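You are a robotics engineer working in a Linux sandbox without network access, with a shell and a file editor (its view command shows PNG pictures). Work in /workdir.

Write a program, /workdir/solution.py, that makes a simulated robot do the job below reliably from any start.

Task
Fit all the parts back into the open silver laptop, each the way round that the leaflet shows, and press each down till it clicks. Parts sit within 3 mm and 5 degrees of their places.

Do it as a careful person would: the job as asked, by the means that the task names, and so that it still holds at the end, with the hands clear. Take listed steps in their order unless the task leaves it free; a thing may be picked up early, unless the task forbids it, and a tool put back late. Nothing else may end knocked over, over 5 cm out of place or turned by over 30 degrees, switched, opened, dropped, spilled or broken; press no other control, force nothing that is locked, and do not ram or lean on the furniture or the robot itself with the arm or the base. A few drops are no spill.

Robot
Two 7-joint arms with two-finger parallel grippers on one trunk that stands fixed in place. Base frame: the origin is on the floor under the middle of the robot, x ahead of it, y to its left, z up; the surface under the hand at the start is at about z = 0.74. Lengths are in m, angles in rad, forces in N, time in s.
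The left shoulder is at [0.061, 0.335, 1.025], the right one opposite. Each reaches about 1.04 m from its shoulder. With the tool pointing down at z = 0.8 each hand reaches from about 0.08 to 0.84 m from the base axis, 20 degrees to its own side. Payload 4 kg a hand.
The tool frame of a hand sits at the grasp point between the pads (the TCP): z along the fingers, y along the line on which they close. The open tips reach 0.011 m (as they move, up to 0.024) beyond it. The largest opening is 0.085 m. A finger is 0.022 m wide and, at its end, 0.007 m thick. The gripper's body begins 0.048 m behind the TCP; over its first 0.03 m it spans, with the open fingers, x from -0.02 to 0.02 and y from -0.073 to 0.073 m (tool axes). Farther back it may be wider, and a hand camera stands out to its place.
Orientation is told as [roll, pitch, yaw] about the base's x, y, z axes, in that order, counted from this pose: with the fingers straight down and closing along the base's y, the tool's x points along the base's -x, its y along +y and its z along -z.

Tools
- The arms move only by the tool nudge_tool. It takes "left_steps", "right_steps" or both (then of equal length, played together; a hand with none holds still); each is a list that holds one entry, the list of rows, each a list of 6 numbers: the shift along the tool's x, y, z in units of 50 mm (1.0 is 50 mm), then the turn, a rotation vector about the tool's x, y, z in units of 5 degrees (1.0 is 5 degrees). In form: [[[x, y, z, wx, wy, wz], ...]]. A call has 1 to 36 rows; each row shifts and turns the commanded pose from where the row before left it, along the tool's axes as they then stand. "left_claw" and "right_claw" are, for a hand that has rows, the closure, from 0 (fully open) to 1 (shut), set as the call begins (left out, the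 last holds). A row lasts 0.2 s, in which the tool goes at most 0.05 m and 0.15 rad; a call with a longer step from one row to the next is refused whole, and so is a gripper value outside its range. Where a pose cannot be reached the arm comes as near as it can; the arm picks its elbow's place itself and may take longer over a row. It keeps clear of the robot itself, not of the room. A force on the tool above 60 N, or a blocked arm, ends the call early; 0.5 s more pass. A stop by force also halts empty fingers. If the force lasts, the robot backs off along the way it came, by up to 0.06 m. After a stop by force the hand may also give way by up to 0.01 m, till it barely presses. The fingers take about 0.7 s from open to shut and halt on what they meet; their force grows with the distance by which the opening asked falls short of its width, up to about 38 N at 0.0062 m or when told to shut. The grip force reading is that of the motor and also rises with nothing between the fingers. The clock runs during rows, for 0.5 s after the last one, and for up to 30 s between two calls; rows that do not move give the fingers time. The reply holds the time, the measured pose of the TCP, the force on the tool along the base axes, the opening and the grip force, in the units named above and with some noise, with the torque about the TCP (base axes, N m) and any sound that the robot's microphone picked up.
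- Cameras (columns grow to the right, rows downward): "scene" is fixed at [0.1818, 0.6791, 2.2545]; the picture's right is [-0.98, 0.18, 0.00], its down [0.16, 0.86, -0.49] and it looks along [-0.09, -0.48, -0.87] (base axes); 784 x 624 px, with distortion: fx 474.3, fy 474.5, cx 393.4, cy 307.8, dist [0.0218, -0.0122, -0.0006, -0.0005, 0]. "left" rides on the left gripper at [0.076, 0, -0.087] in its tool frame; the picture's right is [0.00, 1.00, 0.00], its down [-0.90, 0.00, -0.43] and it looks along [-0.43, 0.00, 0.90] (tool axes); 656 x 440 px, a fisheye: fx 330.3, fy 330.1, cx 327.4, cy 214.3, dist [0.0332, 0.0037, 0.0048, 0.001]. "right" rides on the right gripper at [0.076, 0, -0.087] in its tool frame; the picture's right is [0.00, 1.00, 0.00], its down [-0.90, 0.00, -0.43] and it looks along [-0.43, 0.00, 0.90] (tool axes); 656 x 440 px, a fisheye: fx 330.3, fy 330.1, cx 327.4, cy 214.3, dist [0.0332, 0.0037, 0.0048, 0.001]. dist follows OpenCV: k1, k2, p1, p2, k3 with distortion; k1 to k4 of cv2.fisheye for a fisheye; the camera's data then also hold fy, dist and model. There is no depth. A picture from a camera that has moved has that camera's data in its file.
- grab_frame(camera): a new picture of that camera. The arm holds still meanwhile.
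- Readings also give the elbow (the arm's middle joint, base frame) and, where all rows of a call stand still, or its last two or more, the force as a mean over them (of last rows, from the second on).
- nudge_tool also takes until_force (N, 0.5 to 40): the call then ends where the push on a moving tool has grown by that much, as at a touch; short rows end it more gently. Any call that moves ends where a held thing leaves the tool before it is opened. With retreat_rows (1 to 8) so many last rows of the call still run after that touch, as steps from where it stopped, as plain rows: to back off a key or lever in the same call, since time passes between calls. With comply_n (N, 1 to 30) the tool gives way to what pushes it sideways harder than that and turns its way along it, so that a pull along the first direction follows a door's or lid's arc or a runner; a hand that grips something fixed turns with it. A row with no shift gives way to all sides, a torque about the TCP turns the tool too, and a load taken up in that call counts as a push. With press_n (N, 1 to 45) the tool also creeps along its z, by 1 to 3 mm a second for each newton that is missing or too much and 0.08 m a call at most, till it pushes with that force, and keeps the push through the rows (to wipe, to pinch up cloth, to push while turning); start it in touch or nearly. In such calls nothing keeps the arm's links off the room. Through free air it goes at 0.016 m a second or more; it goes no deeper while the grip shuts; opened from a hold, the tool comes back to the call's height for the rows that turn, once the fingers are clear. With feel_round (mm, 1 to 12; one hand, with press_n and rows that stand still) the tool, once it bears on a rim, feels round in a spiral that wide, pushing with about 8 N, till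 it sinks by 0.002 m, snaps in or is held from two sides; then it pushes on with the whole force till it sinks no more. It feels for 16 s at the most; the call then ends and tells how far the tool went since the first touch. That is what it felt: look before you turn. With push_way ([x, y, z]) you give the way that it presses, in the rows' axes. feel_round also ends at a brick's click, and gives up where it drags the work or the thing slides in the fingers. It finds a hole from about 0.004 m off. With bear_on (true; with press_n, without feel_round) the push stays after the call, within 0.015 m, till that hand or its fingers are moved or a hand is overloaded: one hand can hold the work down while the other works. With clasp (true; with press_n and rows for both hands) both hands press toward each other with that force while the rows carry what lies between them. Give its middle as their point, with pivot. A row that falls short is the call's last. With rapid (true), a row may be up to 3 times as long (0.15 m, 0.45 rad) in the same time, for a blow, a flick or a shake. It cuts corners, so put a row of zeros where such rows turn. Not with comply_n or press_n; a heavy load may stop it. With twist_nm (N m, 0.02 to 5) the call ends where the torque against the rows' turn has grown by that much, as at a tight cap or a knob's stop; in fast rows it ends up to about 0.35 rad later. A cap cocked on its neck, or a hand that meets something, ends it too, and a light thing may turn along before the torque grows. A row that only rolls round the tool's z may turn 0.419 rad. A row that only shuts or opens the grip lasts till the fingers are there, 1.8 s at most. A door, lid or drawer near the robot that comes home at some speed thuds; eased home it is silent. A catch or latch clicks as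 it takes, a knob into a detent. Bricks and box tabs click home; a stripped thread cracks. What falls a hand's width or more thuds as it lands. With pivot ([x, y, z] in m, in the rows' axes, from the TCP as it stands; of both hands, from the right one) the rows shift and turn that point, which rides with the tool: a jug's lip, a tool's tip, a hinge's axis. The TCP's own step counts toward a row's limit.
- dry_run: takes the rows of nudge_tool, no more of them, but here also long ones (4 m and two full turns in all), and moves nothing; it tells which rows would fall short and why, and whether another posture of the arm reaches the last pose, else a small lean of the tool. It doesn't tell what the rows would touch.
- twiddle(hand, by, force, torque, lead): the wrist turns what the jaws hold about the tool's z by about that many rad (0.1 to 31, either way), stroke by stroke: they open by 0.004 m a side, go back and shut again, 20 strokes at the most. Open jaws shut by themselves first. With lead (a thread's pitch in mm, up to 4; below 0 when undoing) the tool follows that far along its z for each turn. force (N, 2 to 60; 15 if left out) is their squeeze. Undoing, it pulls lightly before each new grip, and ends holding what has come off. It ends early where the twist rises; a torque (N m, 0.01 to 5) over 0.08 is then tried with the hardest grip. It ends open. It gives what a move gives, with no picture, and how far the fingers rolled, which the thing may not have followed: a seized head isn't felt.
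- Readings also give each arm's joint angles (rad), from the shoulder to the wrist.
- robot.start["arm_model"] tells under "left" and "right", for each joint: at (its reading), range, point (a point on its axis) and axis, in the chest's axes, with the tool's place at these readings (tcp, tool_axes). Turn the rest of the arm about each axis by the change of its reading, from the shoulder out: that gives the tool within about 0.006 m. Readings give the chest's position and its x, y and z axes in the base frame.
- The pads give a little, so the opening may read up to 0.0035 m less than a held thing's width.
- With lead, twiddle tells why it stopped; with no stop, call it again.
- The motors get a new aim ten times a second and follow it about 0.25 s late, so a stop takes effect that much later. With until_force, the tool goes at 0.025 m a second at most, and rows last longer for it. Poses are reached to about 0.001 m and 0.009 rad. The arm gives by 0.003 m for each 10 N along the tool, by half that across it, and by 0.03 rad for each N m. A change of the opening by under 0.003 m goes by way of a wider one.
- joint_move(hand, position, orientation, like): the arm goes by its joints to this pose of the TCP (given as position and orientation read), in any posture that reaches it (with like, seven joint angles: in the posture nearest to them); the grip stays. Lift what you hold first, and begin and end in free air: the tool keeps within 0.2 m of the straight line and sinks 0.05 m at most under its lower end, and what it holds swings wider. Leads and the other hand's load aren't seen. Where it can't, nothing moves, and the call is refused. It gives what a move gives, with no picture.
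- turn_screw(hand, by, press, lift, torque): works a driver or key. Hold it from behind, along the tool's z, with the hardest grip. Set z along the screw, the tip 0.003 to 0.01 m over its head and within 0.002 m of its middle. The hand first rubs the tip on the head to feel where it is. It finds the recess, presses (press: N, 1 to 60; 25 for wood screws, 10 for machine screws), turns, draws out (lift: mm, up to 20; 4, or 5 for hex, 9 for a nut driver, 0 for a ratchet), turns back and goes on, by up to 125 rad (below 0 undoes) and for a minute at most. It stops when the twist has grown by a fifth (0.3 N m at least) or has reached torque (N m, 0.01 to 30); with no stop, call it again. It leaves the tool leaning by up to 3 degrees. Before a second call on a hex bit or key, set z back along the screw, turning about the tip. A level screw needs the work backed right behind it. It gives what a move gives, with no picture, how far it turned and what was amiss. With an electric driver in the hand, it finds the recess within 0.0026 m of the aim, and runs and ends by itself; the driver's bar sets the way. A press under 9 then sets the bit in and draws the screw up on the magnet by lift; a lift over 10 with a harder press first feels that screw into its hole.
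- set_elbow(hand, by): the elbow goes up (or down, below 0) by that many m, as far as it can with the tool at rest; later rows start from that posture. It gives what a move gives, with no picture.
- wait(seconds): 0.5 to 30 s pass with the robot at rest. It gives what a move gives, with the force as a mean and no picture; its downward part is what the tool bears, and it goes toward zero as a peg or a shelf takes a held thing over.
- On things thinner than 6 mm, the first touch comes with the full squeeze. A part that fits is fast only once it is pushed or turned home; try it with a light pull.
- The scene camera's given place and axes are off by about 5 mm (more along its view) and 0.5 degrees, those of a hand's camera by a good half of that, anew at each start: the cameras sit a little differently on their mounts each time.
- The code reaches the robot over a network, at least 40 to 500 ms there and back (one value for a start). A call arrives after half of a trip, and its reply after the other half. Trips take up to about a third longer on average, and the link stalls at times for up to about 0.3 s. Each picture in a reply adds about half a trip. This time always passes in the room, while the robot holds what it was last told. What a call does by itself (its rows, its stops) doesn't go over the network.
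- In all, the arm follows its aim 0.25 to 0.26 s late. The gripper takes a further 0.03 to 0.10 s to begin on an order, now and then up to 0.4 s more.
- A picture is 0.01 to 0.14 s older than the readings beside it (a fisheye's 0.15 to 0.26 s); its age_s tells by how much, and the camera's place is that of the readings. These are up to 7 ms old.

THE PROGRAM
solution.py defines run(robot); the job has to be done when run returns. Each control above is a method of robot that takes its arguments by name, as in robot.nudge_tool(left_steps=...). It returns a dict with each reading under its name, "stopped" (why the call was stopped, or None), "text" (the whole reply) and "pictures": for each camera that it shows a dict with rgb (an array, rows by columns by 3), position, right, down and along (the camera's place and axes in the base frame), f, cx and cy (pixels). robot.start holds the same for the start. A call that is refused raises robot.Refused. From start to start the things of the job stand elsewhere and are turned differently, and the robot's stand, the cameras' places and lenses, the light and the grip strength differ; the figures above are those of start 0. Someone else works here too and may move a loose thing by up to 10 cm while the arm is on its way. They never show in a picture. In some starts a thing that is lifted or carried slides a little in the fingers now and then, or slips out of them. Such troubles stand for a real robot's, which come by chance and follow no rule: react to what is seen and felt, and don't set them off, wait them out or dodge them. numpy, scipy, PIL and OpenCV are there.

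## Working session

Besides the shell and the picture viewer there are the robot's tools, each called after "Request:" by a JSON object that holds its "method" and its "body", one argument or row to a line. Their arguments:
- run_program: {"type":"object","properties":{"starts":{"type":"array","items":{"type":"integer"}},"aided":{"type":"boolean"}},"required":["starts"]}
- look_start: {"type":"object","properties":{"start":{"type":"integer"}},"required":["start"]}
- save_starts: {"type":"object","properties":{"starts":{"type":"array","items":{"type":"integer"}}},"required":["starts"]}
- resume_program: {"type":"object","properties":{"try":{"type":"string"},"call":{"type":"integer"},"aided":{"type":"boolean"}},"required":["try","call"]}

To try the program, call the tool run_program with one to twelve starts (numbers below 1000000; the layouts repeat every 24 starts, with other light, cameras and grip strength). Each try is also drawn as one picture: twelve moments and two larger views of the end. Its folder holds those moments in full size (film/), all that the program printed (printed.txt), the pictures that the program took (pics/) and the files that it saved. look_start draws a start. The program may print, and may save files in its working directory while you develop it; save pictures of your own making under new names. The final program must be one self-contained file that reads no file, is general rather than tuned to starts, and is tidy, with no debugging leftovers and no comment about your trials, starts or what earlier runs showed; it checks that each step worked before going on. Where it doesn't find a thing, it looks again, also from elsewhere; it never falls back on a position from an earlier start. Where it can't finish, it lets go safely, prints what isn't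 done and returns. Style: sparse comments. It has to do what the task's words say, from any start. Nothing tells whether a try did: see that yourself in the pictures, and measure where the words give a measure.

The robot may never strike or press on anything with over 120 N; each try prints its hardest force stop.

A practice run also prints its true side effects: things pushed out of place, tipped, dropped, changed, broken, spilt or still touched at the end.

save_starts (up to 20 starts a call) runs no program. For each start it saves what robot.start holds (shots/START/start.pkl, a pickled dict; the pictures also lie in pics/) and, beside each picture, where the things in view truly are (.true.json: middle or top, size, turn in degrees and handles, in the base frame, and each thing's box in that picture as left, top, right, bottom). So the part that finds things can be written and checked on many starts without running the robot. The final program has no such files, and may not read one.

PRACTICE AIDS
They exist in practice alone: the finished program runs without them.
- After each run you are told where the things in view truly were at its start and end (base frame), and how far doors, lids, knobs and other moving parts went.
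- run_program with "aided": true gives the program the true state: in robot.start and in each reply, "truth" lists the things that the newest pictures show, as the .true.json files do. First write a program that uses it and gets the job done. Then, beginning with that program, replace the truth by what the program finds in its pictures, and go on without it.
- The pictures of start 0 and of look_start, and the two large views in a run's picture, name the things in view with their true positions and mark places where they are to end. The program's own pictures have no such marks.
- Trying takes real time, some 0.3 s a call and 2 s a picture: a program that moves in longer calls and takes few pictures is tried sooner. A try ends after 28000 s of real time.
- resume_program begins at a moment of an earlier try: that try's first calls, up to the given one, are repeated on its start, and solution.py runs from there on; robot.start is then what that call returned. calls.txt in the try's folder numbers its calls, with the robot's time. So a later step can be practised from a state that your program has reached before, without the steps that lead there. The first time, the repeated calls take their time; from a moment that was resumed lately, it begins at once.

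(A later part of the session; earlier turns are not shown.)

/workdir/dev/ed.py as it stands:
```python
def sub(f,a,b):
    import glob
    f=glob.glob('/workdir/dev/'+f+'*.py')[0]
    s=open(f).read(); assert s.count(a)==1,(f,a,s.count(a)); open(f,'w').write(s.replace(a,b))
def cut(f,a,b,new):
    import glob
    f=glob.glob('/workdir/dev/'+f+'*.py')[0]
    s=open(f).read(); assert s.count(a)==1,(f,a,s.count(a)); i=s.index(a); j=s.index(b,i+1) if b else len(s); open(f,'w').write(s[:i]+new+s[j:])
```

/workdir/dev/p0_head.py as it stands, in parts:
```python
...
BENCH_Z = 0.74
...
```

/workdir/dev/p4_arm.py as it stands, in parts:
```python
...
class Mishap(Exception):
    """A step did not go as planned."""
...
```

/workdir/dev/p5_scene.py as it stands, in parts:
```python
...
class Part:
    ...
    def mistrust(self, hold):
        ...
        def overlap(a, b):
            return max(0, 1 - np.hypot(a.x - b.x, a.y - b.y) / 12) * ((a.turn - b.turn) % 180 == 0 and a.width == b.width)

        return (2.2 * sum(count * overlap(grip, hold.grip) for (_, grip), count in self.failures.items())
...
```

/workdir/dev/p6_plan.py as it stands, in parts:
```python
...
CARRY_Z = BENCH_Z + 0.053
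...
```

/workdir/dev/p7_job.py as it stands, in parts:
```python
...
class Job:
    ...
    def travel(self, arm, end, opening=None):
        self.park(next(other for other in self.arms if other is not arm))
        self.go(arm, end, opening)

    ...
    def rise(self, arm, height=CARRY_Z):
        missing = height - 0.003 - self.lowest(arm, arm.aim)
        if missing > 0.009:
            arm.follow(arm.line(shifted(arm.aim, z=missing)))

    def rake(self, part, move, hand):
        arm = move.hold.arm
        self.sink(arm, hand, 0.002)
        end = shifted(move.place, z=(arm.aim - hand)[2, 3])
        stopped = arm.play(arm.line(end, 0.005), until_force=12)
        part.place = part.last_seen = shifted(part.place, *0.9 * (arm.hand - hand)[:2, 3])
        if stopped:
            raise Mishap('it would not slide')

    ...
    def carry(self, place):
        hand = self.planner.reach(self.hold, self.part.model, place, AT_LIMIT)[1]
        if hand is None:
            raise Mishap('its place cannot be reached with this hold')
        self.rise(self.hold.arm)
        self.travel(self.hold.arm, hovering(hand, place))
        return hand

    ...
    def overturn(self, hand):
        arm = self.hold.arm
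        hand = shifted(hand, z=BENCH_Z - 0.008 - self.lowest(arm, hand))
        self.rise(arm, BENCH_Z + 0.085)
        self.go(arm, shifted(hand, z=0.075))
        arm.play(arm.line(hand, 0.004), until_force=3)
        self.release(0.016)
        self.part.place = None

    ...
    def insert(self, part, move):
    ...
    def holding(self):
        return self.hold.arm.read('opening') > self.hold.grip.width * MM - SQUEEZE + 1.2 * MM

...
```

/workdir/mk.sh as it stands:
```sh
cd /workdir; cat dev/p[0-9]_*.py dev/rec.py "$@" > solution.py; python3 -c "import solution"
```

```bash
cd /workdir && cat dev/p3_vision.py
```

```text
# Vision. A hand's frame has its origin at the TCP and is level when the fingers point down.

TOOL = np.diag([-1.0, 1, -1, 1])
LENS = pose((-0.0763, 0, 0.0869), np.pi / 2, (np.pi - 0.4448, 0))
TONES = np.array([[1 / 3, 1 / 3, 1 / 3], [1.2, -1.2, 0], [0.45, 0.45, -0.9]], np.float32)
# Leeway of a fitted pose: x, y, z in mm, then turns about them in degrees.
LYING, ANYHOW = (5, 5, 0.01, 0.01, 0.01, 5), (5, 5, 5, 4, 4, 5)
GRIPPED, SLID = np.array([(3, 1, 0.4, 0.4, 0.8, 0.5), (0.7, 0.7, 1.2, 1, 5, 0.5)])
# How far edges are sought in the rounds of a fit, in pixels.
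NARROW, BROAD = (6, 4, 2.5), (14, 9, 6, 4, 2.5)


def tip_depth(opening):
    """How far the finger tips reach beyond the TCP; they swing on links."""
    return np.sqrt(0.0572 ** 2 - (opening / 2 - 0.0054) ** 2) - 0.0328


def nudged(frame, change):
    return frame @ pose(change[:3], change[5], change[3:5])


class View:
    """A picture from a hand camera. The array mount holds that camera's mounting error."""

    def __init__(self, picture, hand, opening, mount):
        self.hand, self.mount = hand, mount
        self.focal = np.array([picture['f'], picture.get('fy', picture['f'])])
        self.centre = np.array([picture['cx'], picture['cy']])
        self.dist = np.array(picture['dist'][:4])
        self.image = picture['rgb'].astype(np.float32)
        self.free = np.zeros(self.image.shape[:2], np.uint8)
        self.free[3:-45, 3:-3] = 1
        pad, tip = opening / 2, tip_depth(opening)
        finger = [(pad - 0.001, 0.001), (pad + 0.008, 0.001), (pad + 0.017, -0.02),
                  (pad + 0.02, -0.04), (pad - 0.001, -0.04)]
        links = [(pad, -0.042), (pad + 0.036, -0.042), (0.075, -0.09), (0.003, -0.085)]
        for side, (half, profile) in itertools.product((1, -1), ((0.012, finger), (0.02, links))):
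            points = [(x, side * y, -tip - z) for x in (-half, half) for y, z in profile]
            self.free = self.without([apply(hand, points)]).free

    @property
    def lens(self):
        return nudged(self.hand @ LENS, self.mount)

    def project(self, points):
        local = apply(inv(self.lens), points)
        off_axis = np.hypot(local[..., 0], local[..., 1]) + 1e-12
        angle = np.arctan2(off_axis, local[..., 2])
        bent = angle * np.polyval([*self.dist[::-1], 1], angle ** 2)
        return local[..., :2] * (bent / off_axis)[..., None] * self.focal + self.centre

    def colours(self, points):
        """The colours at the points, and which of them are in sight."""
        pixels = self.project(points)[None]
        return sample(self.image, pixels)[0], sample(self.free, pixels, cv2.INTER_NEAREST)[0] > 0

    def without(self, bodies):
        """The same view with these convex bodies masked out."""
        view = copy.copy(self)
        view.free = self.free.copy()
        for body in bodies:
            filled = (body[:, None] + body[None]).reshape(-1, 3) / 2
            hull = cv2.convexHull(np.clip(self.project(filled), -2000, 2000).astype(np.int32))
            cv2.fillConvexPoly(view.free, hull, 0)
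            cv2.polylines(view.free, [hull], True, 0, 5)
        return view


def sample(image, pixels, how=cv2.INTER_LINEAR):
    return cv2.remap(image, np.clip(pixels, -9999, 9999).astype(np.float32), None, how)


def top_view(views, centre, reach, scale):
    """Stitch the views on the level plane through centre; columns run along x, rows along y."""
    xs, ys = (c + np.arange(-int(r / scale), int(r / scale) + 1) * scale for c, r in zip(centre, reach))
    points = np.stack([*np.meshgrid(xs, ys), np.full((len(ys), len(xs)), centre[2])], -1)
    image, best = np.zeros(points.shape, np.float32), np.zeros(points.shape[:2])
    for view in views:
        pixels, offset = view.project(points), points - view.lens[:3, 3]
        height = abs(offset[0, 0, 2])
        merit = sample(view.free, pixels, cv2.INTER_NEAREST) * height / np.linalg.norm(offset, axis=-1) ** 3
        soft = cv2.GaussianBlur(view.image, (0, 0), max(0.3, 0.35 * scale * view.focal[0] / height))
        image = np.where((merit > best)[..., None], sample(soft, pixels), image)
        best = np.maximum(best, merit)
    return points, image, (best > 0).astype(np.float32)


def white_balance(view):
    """Gains that give the mat, the greener half of what is seen on the bench, its own colour."""
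    _, image, seen = top_view([view], (0.55, 0, BENCH_Z), (0.3, 0.48), 0.005)
    colours = image[seen > 0]
    green = colours[:, 1] / (colours[:, 0] + colours[:, 2] + 1)
    return np.float32(MAT / np.median(colours[green > np.median(green)], 0))


def likeness(both, spread_a, spread_b):
    """A correlation that also asks for similar contrast."""
    return both / (0.7 * np.sqrt(spread_a * spread_b) + 0.15 * (spread_a + spread_b))


def tones_of(image):
    return image @ TONES.T


def slopes_of(image):
    """Where edges are and which way they run; faint ones count almost fully."""
    slope = cv2.Sobel(image, -1, 1, 0) + 1j * cv2.Sobel(image, -1, 0, 1)
    strength, way = (np.abs(slope) ** 2).sum(-1), (slope ** 2).sum(-1)
    return 100 * np.dstack([strength, way.real, way.imag]) / (strength[..., None] + 30 ** 2)


def match(views, model, centre, reach, scale, yaws, ground, shown=0.6, traits=tones_of):
    """Yield (likeness, pose), the best first, for a level model whose foot is within reach of centre."""
    margin = 1.04 * model.radius + 0.003 + 2 * scale
    points, image, valid = top_view(views, np.add(centre, (0, 0, model.height)), np.add(reach, margin), scale)
    tones = traits(image) * valid[..., None]
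    shape = [fft.next_fast_len(n, True) for n in valid.shape]
    seen = fft.rfft2(np.array([*tones.transpose(2, 0, 1), (tones ** 2).sum(-1), valid]), shape)
    best = turned = None
    for yaw in yaws:
        drawn, weight = model.draw(yaw, scale, ground)
        drawn = traits(cv2.GaussianBlur(drawn, (0, 0), 0.6))
        layers = np.array([*drawn.transpose(2, 0, 1), (drawn ** 2).sum(-1), np.ones_like(weight)])
        want = fft.rfft2(layers * weight, shape).conj()
        size = len(weight)
        sums = fft.irfft2(np.array([(seen[:3] * want[:3]).sum(0), seen[0] * want[4], seen[4] * want[0],
                                    seen[3] * want[4], seen[4] * want[3], seen[4] * want[4]]), shape)
        sums = sums[:, :valid.shape[0] - size + 1, :valid.shape[1] - size + 1]
        share = sums[5] / weight.sum()
        both, a, b, aa, bb = sums[:5] / np.maximum(sums[5], 1)
        score = likeness(both - a * b, np.maximum(aa - a * a, 1), np.maximum(bb - b * b, 1))
        score = np.where(share > shown, score - 0.1 * (1 - share), -1)
        if best is None:
            best, turned = np.full(score.shape, -2.0), np.zeros(score.shape)
        turned[score > best] = yaw
        best = np.maximum(best, score)
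    while best.max() > -2:
        row, column = np.unravel_index(best.argmax(), best.shape)
        x, y, _ = points[row + size // 2, column + size // 2]
        yield best[row, column], pose((x, y, centre[2]), turned[row, column])
        cv2.circle(best, (int(column), int(row)), int(0.02 / scale), -2, -1)


def find_edges(view, model, place, span):
    """Model points, the pixels of their edges within span pixels, the normals there, and weights."""
    outward = np.cross(model.half, (0, 0, 1))
    facing = ((apply(inv(place), view.lens[:3, 3]) - model.middle) * outward).sum(1) > 0
    points = model.middle - np.outer(model.wall * facing, (0, 0, 1))
    pixels = view.project(apply(place, points))
    along = (view.project(apply(place, points + model.half)) - view.project(apply(place, points - model.half))) / 2
    normal = along[:, ::-1] * (-1, 1) / (np.linalg.norm(along, axis=1, keepdims=True) + 1e-9)
    steps = np.arange(-span - 1, span + 1.1, 0.5)
    lines = pixels[:, None] + normal[:, None] * steps[:, None]
    profile = np.mean([sample(view.image, lines + along[:, None] * t, cv2.INTER_CUBIC)
                       for t in np.linspace(-0.8, 0.8, 7)], 0)
    slope = cv2.GaussianBlur(profile[:, :-2] - profile[:, 2:], (5, 1), 1.0)
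    strength = np.where(model.contrast.any(1)[:, None], (slope * model.contrast[:, None]).sum(-1),
                        np.linalg.norm(slope, axis=-1))
    before, here, after = strength[:, :-2], strength[:, 1:-1], strength[:, 2:]
    peaks = (here > before) & (here >= after) & (here > 2.5)
    merit = peaks * np.sqrt(np.abs(here)) * np.exp(-(steps[2:-2] / span) ** 2)
    pick = (np.arange(len(points)), merit.argmax(1))
    bend = np.minimum(before[pick] + after[pick] - 2 * here[pick], -1e-6)
    offset = steps[2:-2][pick[1]] + np.clip(0.25 * (before[pick] - after[pick]) / bend, -0.5, 0.5)
    ends = pixels[:, None] + along[:, None] * np.array([[-0.8], [0], [0.8]])
    visible = sample(view.free, ends, cv2.INTER_NEAREST).all(1)
    weight = peaks[pick] * np.sqrt(np.clip(here[pick] / 20, 0, 1) * np.clip(np.linalg.norm(along, axis=1) / 4, 0, 1))
    weight *= np.where(model.wall * facing > 0, 0.5, 1)
    return points[visible], (pixels + normal * offset[:, None])[visible], normal[visible], weight[visible]


def fit(views, model, place, slack, mount=None, spans=NARROW):
    """Fit a pose to the edges in the views, within the leeway slack.

    Gives the pose and the share of its edges that were seen, in the direction where that is least.
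    A given mounting error is fitted in place.
    """
    leeway = np.r_[np.multiply(slack[:3], MM), np.radians(slack[3:])]
    mount_leeway = np.array([0.004] * 3 + [0.006] * 3)
    state = np.zeros(6) if mount is None else np.r_[np.zeros(6), mount / mount_leeway]

    def misses(state):
        if mount is not None:
            mount[:] = state[6:] * mount_leeway
        moved = nudged(place, state[:6] * leeway)
        return np.concatenate([((view.project(apply(moved, points)) - pixels) * normal).sum(1)
                               for view, (points, pixels, normal, _) in zip(views, edges)])

    for span in spans:
        edges = [find_edges(view, model, nudged(place, state[:6] * leeway), span) for view in views]
        weight = np.concatenate([edge[3] for edge in edges])
        for width in (span, span / 3, span / 5):
            trust = weight / np.sqrt(1 + (misses(state) / width) ** 2)
            state = least_squares(lambda s: np.r_[misses(s) * trust, s], state, max_nfev=3, method='trf',
                                  x_scale=100).x
    normals = np.concatenate([edge[2] for edge in edges])
    tolerance = max(1.2, 0.7 * MM * views[0].focal[0] / np.linalg.norm((views[0].lens - place)[:3, 3]))
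    close = normals[(np.abs(misses(state)) < tolerance) & (weight > 0)]
    overall = len(close) / (len(normals) + 1) * np.eye(2)
    shares = np.linalg.solve(normals.T @ normals + 3 * np.eye(2), close.T @ close + 3 * overall)
    return nudged(place, state[:6] * leeway), np.linalg.eigvals(shares).real.min()


Sighting = namedtuple('Sighting', 'merit place')
NOTHING = Sighting(0, None)


def best_of(sightings):
    return max(sightings, key=lambda sighting: sighting.merit, default=NOTHING)


def share_seen(view, model, place):
    return view.colours(apply(place, model.dots))[1].mean()


def clearest(views, model, place):
    return max(views, key=lambda view: share_seen(view, model, place) ** 2 / np.linalg.norm((view.lens - place)[:3, 3]))


def sight(view, model, guess, slack, sheen=0):
    """Fit a pose and rate it from 0 to 1 by its edges and its colours, which may vary by sheen."""
    if share_seen(view, model, guess) < 0.25:
        return NOTHING
    place, support = fit([view], model, guess, slack)
    colours, shown = view.colours(apply(place, model.dots))
    if shown.mean() < 0.25:
        return NOTHING
    a, b = (c[shown] @ TONES.T - (c[shown].mean(), 0, 0) for c in (colours, model.colours))
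    alike = likeness(*((c * d).sum() + sheen ** 2 * len(a) for c, d in ((a, b), (a, a), (b, b))))
    return Sighting(0.6 * support + 0.4 * alike, place)


def tipped(model, place):
    """A pose tipped four ways about the middle of the model's top."""
    top = levelled(place @ pose((0, 0, model.height)))
    leans = np.diag(np.minimum(0.4, 0.02 / (model.high - model.low)[::-1]))
    return [top @ pose(lean=lean) @ pose((0, 0, -model.height)) for lean in (*leans, *-leans)]


def sight_propped(view, model, guess, rival, sheen=0):
    """A sighting of a part that may lie tilted on other things, pursued as long as it may beat its rival."""
    found = sight(view, model, guess, ANYHOW, sheen)
    if max(rival.merit - 0.25, 0.25) < found.merit < 0.8:
        merit, place = best_of(sight(view, model, other, ANYHOW, sheen) for other in tipped(model, found.place))
        found = best_of([found, Sighting(merit - 0.05, place)])
    return found


def locate(views, model, place):
    """The best fit in all the views, for a pose whose height and tilt the first one left in doubt."""
    way, best = (views[0].lens - place)[:3, 3], NOTHING
    for guess in (place, *tipped(model, place)):
        for rise in (0, 0.006, -0.006) if best.merit < 0.8 else ():
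            fitted, support = fit(views, model, shifted(guess, *way * rise / way[2]), ANYHOW)
            best = best_of([best, Sighting(support, fitted)])
    return best


def plainness(view, model, place):
    """The share of the outline that a patch of one colour reaches and does not cross."""
    outward = np.cross(model.half, (0, 0, 1)) / np.linalg.norm(model.half, axis=1, keepdims=True)
    facing = ((apply(inv(place), view.lens[:3, 3]) - model.middle) * outward).sum(1) > 0
    beyond = model.middle + 0.0025 * outward - np.outer(model.wall * facing, (0, 0, 1))
    rings = [model.middle - 0.002 * outward, model.middle * (0.4, 0.4, 1), beyond]
    colours = sample(view.image, view.project(apply(place, rings)))
    rim, core, outside = np.linalg.norm((colours - np.median(colours[0], 0)) @ TONES.T, axis=-1)
    return (outside > 1.4 * np.maximum(rim, core) + 4).mean()


def on_wrong_ground(view, model, place, ground):
    ring = box(*np.c_[model.low - 0.008, model.high + 0.008].ravel() / MM, 8) * MM
    red, green, _ = np.median(view.colours(apply(place, ring @ np.eye(2, 3)))[0], 0)
    return (red > green) != (ground[0] > ground[1])


def candidates(views, side, foot, reach, ground, traits=tones_of):
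    """Yield (likeness, pose), the best first, for one side of a part."""
    scale = np.clip(side.model.radius / 16, 0.0012, 0.004)
    turns = int(min(2.5 * side.model.radius / scale, 60) / side.symmetry) + 1
    yaws = np.arange(turns) / turns * 2 * np.pi / side.symmetry
    return match(views, side.model, foot, reach, scale, yaws, ground, traits=traits)


def recognise(views, kind, centre, reach, levels, count, allowed):
    """The best sighting of a part within reach of centre; levels are (height, colour of the ground)."""
    model, best = kind.model, NOTHING
    for height, ground in levels:
        slack = LYING if ground else ANYHOW
        guesses = candidates(views, kind, (*centre[:2], BENCH_Z + height), reach, ground)
        for score, guess in itertools.islice((pair for pair in guesses if allowed(pair[1])), count):
            view = clearest(views, model, guess)
            found = sight(view, model, guess, LYING) if ground else sight_propped(view, model, guess, best)
            if found.merit > max(best.merit - 0.15, 0.3):
                ways = (1, 2, 3) if np.ptp(model.high - model.low) < 0.005 else (2,)
                turned = [found.place @ pose(yaw=k * np.pi / 2) for k in ways if kind.symmetry == 1]
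                merit, place = best_of([found, *(sight(view, model, other, slack) for other in turned)])
                doubt = 0.15 * on_wrong_ground(view, model, place, ground) if ground else 0.03
                best = best_of([best, Sighting(merit + 0.2 * (max(score, 0) - 0.7) - doubt, place)])
    return best


def recognise_wrong_side(views, side, centre, reach, count, allowed):
    """The best sighting of a part that has fallen over, on the mat or higher up."""
    model, best, sheen = side.model, NOTHING, 12
    traits, slides = slopes_of, [(0, 0, 0)]
    if side.on_edge:
        traits, slides = tones_of, MM * np.array([(0, 0, 0), (9, 0, 0), (-9, 0, 0), (0, 5, 0), (0, -5, 0)])
    for height, ground, slack in ((0, MAT, LYING), (0.012, GREY, ANYHOW)):
        guesses = candidates(views, side, (*centre[:2], BENCH_Z + height), reach, ground, traits)
        for guess in itertools.islice((guess for _, guess in guesses if allowed(side, guess)), count):
            view = clearest(views, model, guess)
            if height and not side.on_edge:
                merit, place = sight_propped(view, model, guess, best, sheen)
            else:
                merit, place = best_of(sight(view, model, guess @ pose(slide), slack, sheen) for slide in slides)
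            if merit and share_seen(view, model, place) > 0.7:
                doubt = 0.88 - plainness(view, model, place) if len(model.faces) < 3 else 0.05
                best = best_of([best, Sighting(merit - doubt, place)])
    return best
```

```bash
cd /workdir && cat dev/p1_shapes.py dev/p2_models.py
```

```text
# Looks of things, in mm: flat faces drawn from the bottom up. A face's wall is the height of the
# side below its outline; faces with wall None give colour but no edges.

Face = namedtuple('Face', 'outline z colour wall', defaults=[0])


def box(x0, x1, y0, y1, radius=0):
    if not radius:
        return np.array([[x1, y1], [x0, y1], [x0, y0], [x1, y0]], float)
    corners = box(x0 + radius, x1 - radius, y0 + radius, y1 - radius)
    steps = np.linspace(0, 1, 4 if radius < 8 else 7)
    return np.array([corner + radius * np.array([np.cos(a), np.sin(a)])
                     for k, corner in enumerate(corners) for a in (k + steps) * np.pi / 2])


def disc(x, y, radius):
    return box(x - radius, x + radius, y - radius, y + radius, radius)


class Model:
    def __init__(self, height, faces, piece=4.0):
        self.faces, self.height = faces, height * MM
        corners = np.vstack([face.outline for face in faces]) * MM
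        self.low, self.high = corners.min(0), corners.max(0)
        self.radius = np.linalg.norm(corners, axis=1).max()
        self.top = max(face.z for face in faces) * MM
        self.corners = np.array(list(itertools.product(*zip(self.low, self.high), (0, self.top))))
        edges = np.array([edge for k in range(len(faces)) for edge in self._edges(k, piece)])
        self.middle, self.half, self.wall = edges[:, :3] * MM, edges[:, 3:6] * MM, edges[:, 6] * MM
        self.contrast = edges[:, 7:]
        grid = itertools.product(*np.linspace(self.low, self.high, 32)[1:-1].T / MM)
        covered = [(point, faces[k]) for point in grid if (k := self._face_at(point)) >= 0]
        self.dots = np.array([(*point, face.z) for point, face in covered]) * MM
        self.colours = np.array([face.colour for _, face in covered], np.float32)

    def _face_at(self, point):
        inside = [k for k, face in enumerate(self.faces)
                  if cv2.pointPolygonTest(face.outline.astype(np.float32), tuple(point), False) > 0]
        return max(inside, default=-1)

    def _edges(self, k, piece):
        face = self.faces[k]
        if face.wall is None:
            return
        for a, b in zip(face.outline, np.roll(face.outline, -1, 0)):
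            length = np.linalg.norm(b - a)
            count = int(np.ceil(length / piece - 0.1))
            for i in range(count):
                middle = a + (b - a) * (i + 0.5) / count
                normal = np.array([b[1] - a[1], a[0] - b[0]]) / length
                beyond = self._face_at(middle + 0.6 * normal)
                if self._face_at(middle - 0.6 * normal) != k or beyond > k:
                    continue
                contrast = np.subtract(face.colour, self.faces[beyond].colour) * (beyond >= 0)
                contrast = contrast / max(np.linalg.norm(contrast), 1)
                yield [*middle, face.z, *(b - a) / count / 2, 0, face.wall, *contrast]

    def draw(self, yaw, scale, ground):
        """Top view with scale metres per pixel and its weights, with a rim of ground if given."""
        rim, fine = 0.003 + 0.04 * self.radius, 3
        half = int((self.radius + rim) / scale) + 1
        size = (2 * half + 1) * fine
        image = np.full((size, size, 3), ground or self.faces[0].colour, np.uint8)
        weight = np.zeros((size, size), np.uint8)
        turn = np.array([[np.cos(yaw), np.sin(yaw)], [-np.sin(yaw), np.cos(yaw)]])
        for face in self.faces:
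            points = [np.round(face.outline @ turn * MM * fine / scale + (size - 1) / 2).astype(np.int32)]
            cv2.fillPoly(image, points, face.colour)
            cv2.fillPoly(weight, points, 255)
            if ground:
                cv2.polylines(weight, points, True, 255, int(2 * rim * fine / scale))
        image, weight = (cv2.resize(a, (2 * half + 1,) * 2, interpolation=cv2.INTER_AREA)
                         for a in (image, weight))
        return image.astype(np.float32), weight.astype(np.float32) / 255


MAT, PINK = (125, 146, 128), (190, 145, 155)
WHITE, SHINY, STEEL, GREY = (225, 222, 215), (195, 195, 190), (160, 158, 155), (88, 88, 90)
DARK, BLACK = (62, 61, 58), (45, 44, 42)
GREEN, BLUE, OLIVE, MOSS = (66, 112, 70), (52, 88, 145), (100, 108, 60), (70, 83, 51)
YELLOW, GOLD, COPPER, ORANGE = (225, 190, 60), (205, 170, 85), (195, 125, 75), (225, 125, 60)

LAPTOP = Model(12.5, [
    Face(box(-170, 170, -118, 118), 15.5, STEEL, None),
    Face(box(-167.5, 167.5, -115.55, 115.55), 15.5, GREY),
    Face(box(160, 170, -92, 48), 10, GREY, None),
    Face(box(-170, -160, -118, -35), 10, GREY, None),
    Face(box(-86.1, 86.1, 59.9, 98.1), 10.4, DARK),
    Face(box(-150.2, -113.8, 78.9, 93.1), 10.4, DARK),
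    Face(box(113.8, 150.2, 78.9, 93.1), 10.4, DARK),
    Face(box(-136.2, -87.8, -100.2, -51.8), 10.3, DARK),
    Face(box(-162, -150, -102, -48), 14.3, BLACK, 3.8),
    Face(box(140, 158.1, 4, 36.2), 13.2, DARK, 2.7),
    Face(box(135.9, 158.1, -84, -27.8), 13.2, DARK, 2.7),
    Face(box(35.9, 124.1, -24, 40.1), 10.2, STEEL),
    Face(box(44.6, 115.5, -15, 31.1), 10.9, DARK),
    Face(box(26, 128.1, -110, -29.9), 10.2, STEEL),
    Face(box(-50, 27, -110, -99), 10.2, STEEL, None),
    Face(box(36.6, 55.5, -73, -51), 14.4, DARK, 3.9),
    Face(np.array([[24.2, 48.2], [-163.8, 48.2], [-163.8, -38], [-76, -38], [-76, -95], [24.2, -95]]),
         13.6, GREEN, 1.4),
    Face(box(-145.1, -102.9, 34.9, 45.1), 13.6, WHITE),
    Face(box(-168, -150, 17.5, 32), 20, STEEL, None),
    Face(box(-67.8, -8.2, 15, 37), 16.8, WHITE),
    Face(box(-62, -14, 42, 46), 16.8, WHITE, None),
    Face(box(-43, -17, -31, -5), 14.5, OLIVE, None),
    Face(box(19, 35, -10, 26), 15, BLACK, None),
    Face(box(35, 38, -8, 24), 14, GOLD),
    Face(box(19, 27.5, -76, -48), 15, BLACK, None),
    Face(box(-81, -51, -113, -99), 16, STEEL, None),
    Face(box(131, 161, -113, -99), 16, STEEL, None),
    *[Face(disc(x, y, 3.55), 13.7, GOLD) for x, y in ((-158, 42), (-86, 42), (18, 42), (-70, -89), (18, -89))],
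    *[Face(disc(x, y, 2.05), 15, GOLD) for x, y in
      ((-160, 108), (-100, 108), (100, 108), (160, 108), (-160, 58), (160, 54))],
], piece=7)
LEAFLET_EDGE = Model(5, [
    Face(box(-14, 20, -226, 226), 0, MAT, None),
    Face(box(0, 20, -210, 210), 5, WHITE),
], piece=20)
SHEET = Model(0, [Face(box(4, 301, -210, 210), 2, WHITE)], piece=15)
SHEET.middle, SHEET.half = (apply(pose(lean=(0, -np.pi / 3)), points) for points in (SHEET.middle, SHEET.half))
FAN = Model(10.8, [
    Face(box(-28, 28, -28, 28, 3), 10.7, STEEL),
    Face(box(-28, -22.5, -24, 24), 11.2, YELLOW),
    Face(disc(0.9, 0, 20.9), 10.9, (55, 55, 55)),
    Face(box(-6.1, 7.9, -3.6, 3.6), 10.7, (190, 188, 182)),
])
PIPE = Model(6, [
    Face(box(-75.5, -59.5, -51, 4), 5, (150, 95, 55), None),
    Face(box(41.8, 75.2, 17.3, 50.7), 5, (215, 152, 85), 4.8),
    Face(np.array([[41.5, 37.8], [-39, 37.8], [-52, 36.8], [-62, 33.6], [-68.8, 27.8], [-71.3, 20], [-71.3, -51],
                   [-63.7, -51], [-63.7, 19], [-62, 23.7], [-58, 26.9], [-50.5, 29.2], [-39, 30.2], [41.5, 30.2]]),
         7.7, COPPER),
    Face(box(40, 73, 30.2, 37.8), 7.7, COPPER, None),
    Face(box(-71.3, -63.7, -51, -20), 7.7, COPPER, None),
], piece=6)
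RAM = Model(2.5, [
    Face(box(-33.7, 33.7, -15, 15), 2.2, GREEN, 0.8),
    Face(box(-32, 32, 11.6, 15), 2.3, GOLD),
    Face(box(3, 29.2, -9.6, 2.8), 3.6, (195, 193, 188)),
    Face(box(-29.6, -18.2, -10.7, 3.7), 3, GREY, None),
    Face(box(-14.6, -3.2, -10.7, 3.7), 3, GREY, None),
    Face(box(-15, 15, 4.5, 9.7), 3, DARK),
])
CELL = Model(5.3, [
    Face(disc(0, 0, 10.2), 5.1, YELLOW, 4.8),
    Face(disc(0, 0, 6.2), 5.5, SHINY),
])
WIFI = Model(3, [
    Face(box(-13.5, 13.5, -15, 15), 1.3, GREEN, 0.8),
    Face(box(-13.5, -11, -13, 13), 1.3, GOLD, None),
    Face(box(-10.5, 10.5, -10.3, 12.4), 3.9, WHITE),
    Face(box(-7.6, 7.6, -3, 9.4), 3.9, STEEL),
    *[Face(box(x - 1, x + 1, -3, 9.4), 3.9, STEEL, None) for x in (-6.6, 6.6)],
    Face(disc(1, -12.7, 1.3), 2, GOLD, None),
    Face(disc(7, -12.7, 1.3), 2, GOLD, None),
], piece=3)
CHARGER = Model(5, [
    Face(box(-13, 13, -20, 20), 1.3, GREEN, 1.2),
    Face(box(-11.3, -6.9, -5.1, 5.1), 3.7, WHITE),
    Face(box(-4, 12.5, -6.6, 6.6), 11.3, YELLOW, 9.7),
], piece=3)
PORTS = Model(4, [
    Face(box(-15, 15, -32, 32), 1.3, BLUE, 0.8),
    Face(box(-12.7, -7.4, -9.1, 9.1), 3.4, WHITE),
    Face(box(-2, 14.9, 3.9, 18), 8.2, SHINY),
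    Face(box(-2, 14.9, -18, -3.9), 8.2, SHINY),
])
DISK = Model(8.2, [
    Face(box(-38.9, 38.9, -26.7, 26.7), 8, (180, 178, 175)),
    Face(box(-27.8, 34.9, -22, 22), 8.3, WHITE, None),
    Face(box(-24, 29, -18, 7), 8.3, (185, 182, 175), None),
    Face(box(-27.8, 34.9, 11.9, 22.9), 8.3, ORANGE),
    Face(box(-39, -33.3, -17.5, 17.5), 8.2, DARK),
])
SPEAKER = Model(10, [
    Face(box(-22, 22, -11, 11), 9.3, BLACK, 8.5),
    Face(box(-14.3, 14.3, -8.7, 8.7, 5.5), 10.1, (180, 178, 170)),
    Face(box(-11.4, 11.4, -6, 6, 4), 10.2, BLACK),
    Face(disc(-18, 0, 2.65), 10.3, (105, 135, 195)),
    Face(disc(18, 0, 2.65), 10.3, (105, 135, 195)),
])
BATTERY = Model(10.5, [
    Face(box(-89.8, 89.8, -22.9, 22.9), 10.1, (56, 54, 52), 9.2),
    Face(box(-79.9, -54.5, -22.9, -12), 10.9, (200, 195, 185), 4.8),
    Face(box(44, 76.4, -14.6, 1.9), 10.8, (175, 175, 175)),
    Face(box(-35, 75, 8, 14), 10.8, GREY, None),
], piece=6)

# A grip: its middle, the turn of the closing line from the part's y axis, the part's width there,
# the finger tips' height over the part's foot (mm, degrees), how much it is disliked, and whether
# the fingers have room for it in the bay.
Grip = namedtuple('Grip', 'x y turn width tips cost fits', defaults=[True])
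# A kind of part: its bays in the laptop, how many turns of it look alike, and spots to press on.
Kind = namedtuple('Kind', 'name model bays symmetry grips spots')

LEAFLET_ORDER = [
    Kind('fan', FAN, [(-112, -76, 10.7)], 1,
         [Grip(0, 0, 0, 56, 4, 0), Grip(0, 0, 90, 56, 4, 0)], [(0, 0, 11)]),
    Kind('heat pipe', PIPE, [(-88.5, -52, 14.6)], 1,
         [Grip(0, 34, 0, 8, 2.5, 0), Grip(58.5, 34, 90, 34, 1.5, 6)], [(58.5, 34, 8), (0, 34, 8)]),
    Kind('ram board', RAM, [(-38, 26, 16.8)], 1,
         [Grip(0, 0, 0, 30, -2, 0), Grip(0, 0, 90, 67.6, -2, 4)], [(0, 0, 3.6)]),
    Kind('clock cell', CELL, [(92, -64, 12.8)], 4,
         [Grip(0, 0, turn, 20.4, 1, 0) for turn in (0, 90)], [(0, 0, 5.5)]),
    Kind('wifi module', WIFI, [(46, -62, 14.6)], 1,
         [Grip(0, 0, 90, 27, -2.5, 0), Grip(0, 0, 0, 30, -2.5, 0), Grip(0, 1, 90, 21.2, 0.5, 2),
          Grip(0, 1, 0, 23.4, 0.5, 2.5)], [(0, 0, 4)]),
    Kind('charging board', CHARGER, [(149, 20, 13.6)], 1,
         [Grip(4.2, 0, 90, 16.5, 5, 0), Grip(4.2, 0, 0, 13.2, 5, 1.2)], [(2, 0, 11.3)]),
    Kind('port board', PORTS, [(147, -56, 13.6)], 1,
         [Grip(6.5, 0, 0, 36, 3, 0), Grip(6.5, 0, 90, 17, 4.4, 1.5)], [(2, 0, 8.2)]),
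    Kind('disk', DISK, [(80, 8, 11.5)], 1,
         [Grip(0, 0, 0, 54, 2.5, 0), Grip(0, 0, 90, 78, 3.5, 3)], [(0, 0, 8.3)]),
    Kind('speaker', SPEAKER, [(-132, 86, 10.6), (132, 86, 10.6)], 2,
         [Grip(0, 0, 0, 22, 2.5, 0), Grip(0, 0, 90, 44, 4, 1)], [(0, 0, 10.2)]),
    Kind('battery', BATTERY, [(0, 79, 10.6)], 1,
         [Grip(0, 0, 0, 46, 3.5, 0)], [(0, 0, 10.8)]),
]

# How a part looks and is gripped when it has fallen on its face or stands on edge.
Side = namedtuple('Side', 'name model symmetry grips on_edge', defaults=[False])

WRONG_SIDES = [
    Side('ram board', Model(2.5, [Face(box(-32, 32, -15, 0), 2.2, GOLD, None),
                                  Face(box(-33.7, 33.7, -11.4, 15), 2.2, MOSS),
                                  *[Face(box(x - 5.6, x + 5.6, -5, 10.7), 3.2, DARK) for x in (-24, -9, 9, 24)],
                                  Face(box(-29.6, 29.6, -10.5, -3.3), 3.2, DARK, None)]), 1,
         [Grip(0, 0, 0, 30, -1, 0), Grip(0, 0, 90, 67.6, -1, 4)]),
    Side('clock cell', Model(5.5, [Face(disc(0, 0, 10.2), 5.5, YELLOW, 4.8)], piece=2), 4,
         [Grip(0, 0, turn, 20.4, 1, 0) for turn in (0, 45, 90, 135)]),
    Side('wifi module', Model(3.5, [Face(box(-13.5, 0, -13.5, 13.5), 3.5, GOLD, None),
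                                    Face(box(-10.7, 13.5, -15, 15), 3.5, MOSS)], piece=3), 1,
         [Grip(0, 0, 90, 27, 0, 0), Grip(0, 0, 0, 30, 0, 0)]),
    Side('charging board', Model(11, [Face(box(-13, 13, -20, 20), 11, MOSS)], piece=3), 2,
         [Grip(0, 0, 90, 26, 4, 0), Grip(0, 0, 0, 40, 4, 1)]),
    Side('port board', Model(7.8, [Face(box(-15, 15, -32, 32), 7.8, MOSS)]), 2,
         [Grip(0, 0, 90, 30, 2, 0), Grip(0, 0, 0, 64, 2, 2)]),
    Side('speaker', Model(10, [Face(box(-22, 22, -11, 11), 10, BLACK, 8.5)]), 2,
         [Grip(0, 0, 0, 22, 2.5, 0), Grip(0, 0, 90, 44, 4, 1)]),
    Side('speaker', Model(14, [Face(box(-21.9, 21.9, -4.65, 4.65), 21.6, BLACK, 19.5)], piece=3), 2,
         [Grip(0, 0, 90, 44, 7, 0), Grip(0, 0, 0, 10, 7, 1)], on_edge=True),
]
```

```bash
cd /workdir && python3 - <<'E'
import sys; sys.path.insert(0,'dev')
from ed import *
sub('p7',"""    def rake(self, part, move, hand):
""","""    def lift(self, height=CARRY_Z):
        self.rise(self.hold.arm, height)
        if not self.holding():
            raise Mishap('it slipped out of the fingers')

    def rake(self, part, move, hand):
""")
sub('p7',"""        self.rise(self.hold.arm)
        self.travel(self.hold.arm""","""        self.lift()
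        self.travel(self.hold.arm""")
sub('p7',"        self.rise(arm, BENCH_Z + 0.085)\n","        self.lift(BENCH_Z + 0.085)\n")
sub('p5',"""            return max(0, 1 - np.hypot(a.x - b.x, a.y - b.y) / 12) * ((a.turn - b.turn) % 180 == 0 and a.width == b.width)
""","""            same_way = (a.turn - b.turn) % 180 == 0 and a.width == b.width
            return same_way * max(0, 1 - np.hypot(a.x - b.x, a.y - b.y) / 12)
""")
E
sh mk.sh dev/drop2.py; cat dev/p[0-9]_*.py | awk 'length>120'; time python3 dev/plansim.py | tail -30
```

```text
0 0.4s fan sL28+-1 iL0, ram  iR16, spea iR8g1, spea iL12g1, batt sL0 iR40R3
1 0.4s spea iL0+1, batt iL0r2+-1
2 0.5s heat iL0+2, spea iL0+3, batt rL40+1(0.18) iL0
3 0.7s fan iR4, ram  iR4, batt iL12*11
4 0.4s ram  iR8+4, spea iR16, batt iL8*3
5 0.4s ram  iL4, cloc iR0+1, batt sL20 iL0*2
6 0.4s spea iL24r9*6, batt iL8
7 0.6s heat iL0+4, port iR0g1.5, batt iL12*4
8 0.7s heat iL0+3, batt iL20+1*10
9 0.6s batt iL8*3
10 0.5s spea iL12
11 0.9s spea sL0g1 iR4, batt iL16+4*5
12 0.4s ram  iR0+1, spea iL0r2+1, batt rL28+-1(0.12) iL0
13 0.6s ram  iR0+1, batt sL28+-1*10 iL0*4
14 0.4s heat iL12+-1, disk iR12*5, spea iL8g1
15 0.6s spea sL0 iR4, batt rL20(0.05) sL12 iL0R2
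16 0.5s fan sL32 iL0, char iR4, disk iR4+1*1, batt iL0*1
17 0.4s ram  iR0+1, disk sR28g3+2 iR0, batt iL0*1
18 0.5s ram  iR0+1, char iR0+4, spea iL20+-1*6
19 0.7s spea iL0+2, spea sL0 iR4, batt iL0r6+3*-1
20 0.4s disk iR20+-2*7, spea sL36+4 iL0, batt iL0+3*1
21 0.4s fan iL8+4*3
22 0.5s char iR12g1.2, port iR8, disk iR8, spea iL16, batt iL4r3
23 0.4s ram  iR0+4, char sR0 iL0, port iR8+3, disk sR4 iR0, batt sL28 iL0
real	1m48.787s
user	1m40.257s
sys	0m1.892s
```

Request:
{"method": "run_program", "body": {
  "starts": [13,20,3,8],
  "aided": true
}}

```text
start 13: the program ran to its end; ended at 781 s after 326 calls; force stops 0; side effects: none; picture: runs/035_start13/film.png
truly, at the start (base frame, m): silver laptop middle [0.626, 0.035, 0.75], turned -81.0 degrees; blower fan middle [0.468, 0.3, 0.745], turned -164.0 degrees; copper heat pipe middle [0.648, 0.375, 0.744], turned -93.0 degrees; laptop ram board middle [0.611, -0.243, 0.756], turned -111.0 degrees; wifi module middle [0.697, -0.258, 0.756], turned -111.0 degrees; yellow clock cell middle [0.68, -0.302, 0.757], turned -111.0 degrees; slim disk middle [0.299, -0.104, 0.744], turned 173.0 degrees; blue port board middle [0.584, -0.319, 0.758], turned -111.0 degrees; charging board middle [0.662, -0.349, 0.76], turned -111.0 degrees; flat battery middle [0.844, 0.377, 0.745], turned -56.0 degrees; laptop speaker middle [0.443, 0.381, 0.745], turned -164.0 degrees; laptop speaker middle [0.369, 0.137, 0.745], turned 36.0 degrees; pink parts rest middle [0.635, -0.287, 0.747], turned -111.0 degrees; power module middle [0.543, 0.512, 0.766], turned -90.0 degrees; black video plug middle [0.625, -0.565, 0.745], turned -90.0 degrees; leaflet middle [0.891, 0.05, 0.873], turned -89.0 degrees
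truly, at the end (base frame, m): silver laptop middle [0.626, 0.035, 0.75], turned -81.0 degrees; blower fan middle [0.533, 0.134, 0.756], turned -81.0 degrees; copper heat pipe middle [0.56, 0.114, 0.759], turned -81.0 degrees; laptop ram board middle [0.645, 0.077, 0.759], turned -80.0 degrees; wifi module middle [0.572, -0.02, 0.757], turned -81.0 degrees; yellow clock cell middle [0.577, -0.066, 0.756], turned -95.0 degrees; slim disk middle [0.647, -0.042, 0.756], turned -81.0 degrees; blue port board middle [0.594, -0.119, 0.758], turned -81.0 degrees; charging board middle [0.669, -0.108, 0.76], turned -81.0 degrees; flat battery middle [0.704, 0.048, 0.756], turned -81.0 degrees; laptop speaker middle [0.732, -0.081, 0.756], turned 99.0 degrees; laptop speaker middle [0.689, 0.179, 0.756], turned -81.0 degrees; cooler fan middle [0.523, 0.688, 0.753], turned -90.0 degrees; finned heat sink middle [0.543, 0.59, 0.763], turned -90.0 degrees; card rack middle [0.623, 0.612, 0.747], turned -90.0 degrees; black video plug middle [0.625, -0.565, 0.745], turned -90.0 degrees
All parts have clicked home.

start 20: the program ran to its end; ended at 832 s after 384 calls; force stops 0; side effects: none; picture: runs/035_start20/film.png
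truly, at the start (base frame, m): silver laptop middle [0.503, 0.036, 0.75], turned -83.0 degrees; blower fan middle [0.435, 0.408, 0.745], turned -175.0 degrees; copper heat pipe middle [0.64, 0.334, 0.744], turned -96.0 degrees; laptop ram board middle [0.52, -0.288, 0.756], turned -72.0 degrees; wifi module middle [0.596, -0.244, 0.756], turned -72.0 degrees; yellow clock cell middle [0.611, -0.289, 0.757], turned -72.0 degrees; slim disk middle [0.869, -0.328, 0.744], turned 28.0 degrees; blue port board middle [0.548, -0.363, 0.758], turned -72.0 degrees; charging board middle [0.627, -0.337, 0.76], turned -72.0 degrees; flat battery middle [0.748, 0.339, 0.745], turned -94.0 degrees; laptop speaker middle [0.894, 0.28, 0.745], turned 130.0 degrees; laptop speaker middle [0.439, 0.291, 0.745], turned -39.0 degrees; pink parts rest middle [0.567, -0.307, 0.747], turned -72.0 degrees; black video plug middle [0.625, -0.565, 0.745], turned -90.0 degrees; leaflet middle [0.814, -0.012, 0.873], turned -90.0 degrees
truly, at the end (base frame, m): silver laptop middle [0.503, 0.036, 0.75], turned -83.0 degrees; blower fan middle [0.414, 0.138, 0.756], turned -83.0 degrees; copper heat pipe middle [0.441, 0.117, 0.759], turned -83.0 degrees; laptop ram board middle [0.524, 0.077, 0.759], turned -82.0 degrees; wifi module middle [0.447, -0.017, 0.757], turned -83.0 degrees; yellow clock cell middle [0.451, -0.063, 0.756], turned -71.0 degrees; slim disk middle [0.521, -0.042, 0.756], turned -83.0 degrees; blue port board middle [0.466, -0.117, 0.758], turned -83.0 degrees; charging board middle [0.542, -0.109, 0.76], turned -82.0 degrees; flat battery middle [0.582, 0.046, 0.756], turned -83.0 degrees; laptop speaker middle [0.605, -0.084, 0.756], turned -83.0 degrees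; laptop speaker middle [0.572, 0.178, 0.756], turned 97.0 degrees; cooler fan middle [0.523, 0.688, 0.753], turned -90.0 degrees; finned heat sink middle [0.543, 0.59, 0.763], turned -90.0 degrees; power module middle [0.543, 0.512, 0.766], turned -90.0 degrees; processor middle [0.603, 0.7, 0.756], turned -90.0 degrees
port board: the fingers did not close on it as they should
speaker: the fingers did not close on it as they should
All parts have clicked home.

start 3: the program ran to its end; ended at 651 s after 261 calls; force stops 0; side effects: none; picture: runs/035_start3/film.png
truly, at the start (base frame, m): silver laptop middle [0.64, 0.031, 0.75], turned -91.0 degrees; blower fan middle [0.395, 0.318, 0.745], turned -42.0 degrees; copper heat pipe middle [0.625, 0.356, 0.744], turned -92.0 degrees; laptop ram board middle [0.536, -0.237, 0.756], turned -83.0 degrees; wifi module middle [0.62, -0.209, 0.756], turned -83.0 degrees; yellow clock cell middle [0.625, -0.256, 0.757], turned -83.0 degrees; slim disk middle [0.731, -0.3, 0.744], turned -82.0 degrees; blue port board middle [0.548, -0.316, 0.758], turned -83.0 degrees; charging board middle [0.631, -0.306, 0.76], turned -83.0 degrees; flat battery middle [0.823, 0.413, 0.745], turned 19.0 degrees; laptop speaker middle [0.455, 0.148, 0.745], turned -105.0 degrees; laptop speaker middle [0.39, 0.154, 0.745], turned -159.0 degrees; pink parts rest middle [0.578, -0.264, 0.747], turned -83.0 degrees; power module middle [0.543, 0.512, 0.766], turned -90.0 degrees; red ram stick middle [0.685, 0.508, 0.763], turned -90.0 degrees; finned heat sink middle [0.543, 0.59, 0.763], turned -90.0 degrees
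truly, at the end (base frame, m): silver laptop middle [0.64, 0.031, 0.75], turned -91.0 degrees; blower fan middle [0.567, 0.145, 0.756], turned -92.0 degrees; copper heat pipe middle [0.59, 0.121, 0.759], turned -91.0 degrees; laptop ram board middle [0.667, 0.069, 0.759], turned -91.0 degrees; wifi module middle [0.577, -0.013, 0.757], turned -92.0 degrees; yellow clock cell middle [0.574, -0.059, 0.756], turned -81.0 degrees; slim disk middle [0.646, -0.049, 0.756], turned -91.0 degrees; blue port board middle [0.58, -0.114, 0.758], turned -92.0 degrees; charging board middle [0.656, -0.118, 0.76], turned -92.0 degrees; flat battery middle [0.719, 0.029, 0.756], turned -91.0 degrees; laptop speaker middle [0.723, -0.103, 0.756], turned 89.0 degrees; laptop speaker middle [0.729, 0.161, 0.756], turned 89.0 degrees; card rack middle [0.623, 0.612, 0.747], turned -90.0 degrees; black video plug middle [0.625, -0.565, 0.745], turned -90.0 degrees
ram board: the fingers did not close on it as they should
All parts have clicked home.

start 8: the program ran to its end; ended at 1021 s after 546 calls; force stops 0; side effects: none; picture: runs/035_start8/film.png
truly, at the start (base frame, m): silver laptop middle [0.619, -0.073, 0.75], turned -89.0 degrees; blower fan middle [0.411, 0.026, 0.745], turned 130.0 degrees; copper heat pipe middle [0.666, 0.224, 0.744], turned -106.0 degrees; laptop ram board middle [0.451, -0.362, 0.756], turned -65.0 degrees; wifi module middle [0.521, -0.309, 0.756], turned -65.0 degrees; yellow clock cell middle [0.542, -0.352, 0.757], turned -65.0 degrees; slim disk middle [0.684, -0.375, 0.744], turned 9.0 degrees; blue port board middle [0.487, -0.433, 0.758], turned -65.0 degrees; charging board middle [0.563, -0.398, 0.76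], turned -65.0 degrees; flat battery middle [0.865, 0.263, 0.745], turned -19.0 degrees; laptop speaker middle [0.548, 0.159, 0.745], turned -123.0 degrees; laptop speaker middle [0.337, 0.139, 0.745], turned 162.0 degrees; pink parts rest middle [0.499, -0.374, 0.747], turned -65.0 degrees
truly, at the end (base frame, m): silver laptop middle [0.62, -0.073, 0.75], turned -90.0 degrees; blower fan middle [0.543, 0.038, 0.756], turned -90.0 degrees; copper heat pipe middle [0.568, 0.015, 0.759], turned -90.0 degrees; laptop ram board middle [0.646, -0.035, 0.759], turned -90.0 degrees; wifi module middle [0.558, -0.12, 0.757], turned -90.0 degrees; yellow clock cell middle [0.557, -0.166, 0.756], turned -67.0 degrees; slim disk middle [0.628, -0.153, 0.756], turned -90.0 degrees; blue port board middle [0.565, -0.221, 0.758], turned -89.0 degrees; charging board middle [0.641, -0.222, 0.76], turned -90.0 degrees; flat battery middle [0.699, -0.073, 0.756], turned -89.0 degrees; laptop speaker middle [0.573, -0.005, 0.758], turned 23.0 degrees; cooler fan middle [0.523, 0.588, 0.753], turned -90.0 degrees; finned heat sink middle [0.543, 0.49, 0.763], turned -90.0 degrees; power module middle [0.543, 0.412, 0.766], turned -90.0 degrees; pink parts rest middle [0.499, -0.374, 0.747], turned -65.0 degrees; black video plug middle [0.625, -0.665, 0.745], turned -90.0 degrees
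ram board: the fingers did not close on it as they should
speaker: the fingers did not close on it as they should
speaker: stopped in row 3 (right hand): the held thing left the tool; 
speaker: stopped in row 4 (right hand): the held thing left the tool; 
the speaker could not be fitted
battery: stopped in row 14 (left hand): the held thing left the tool; 
All parts have clicked home.
```

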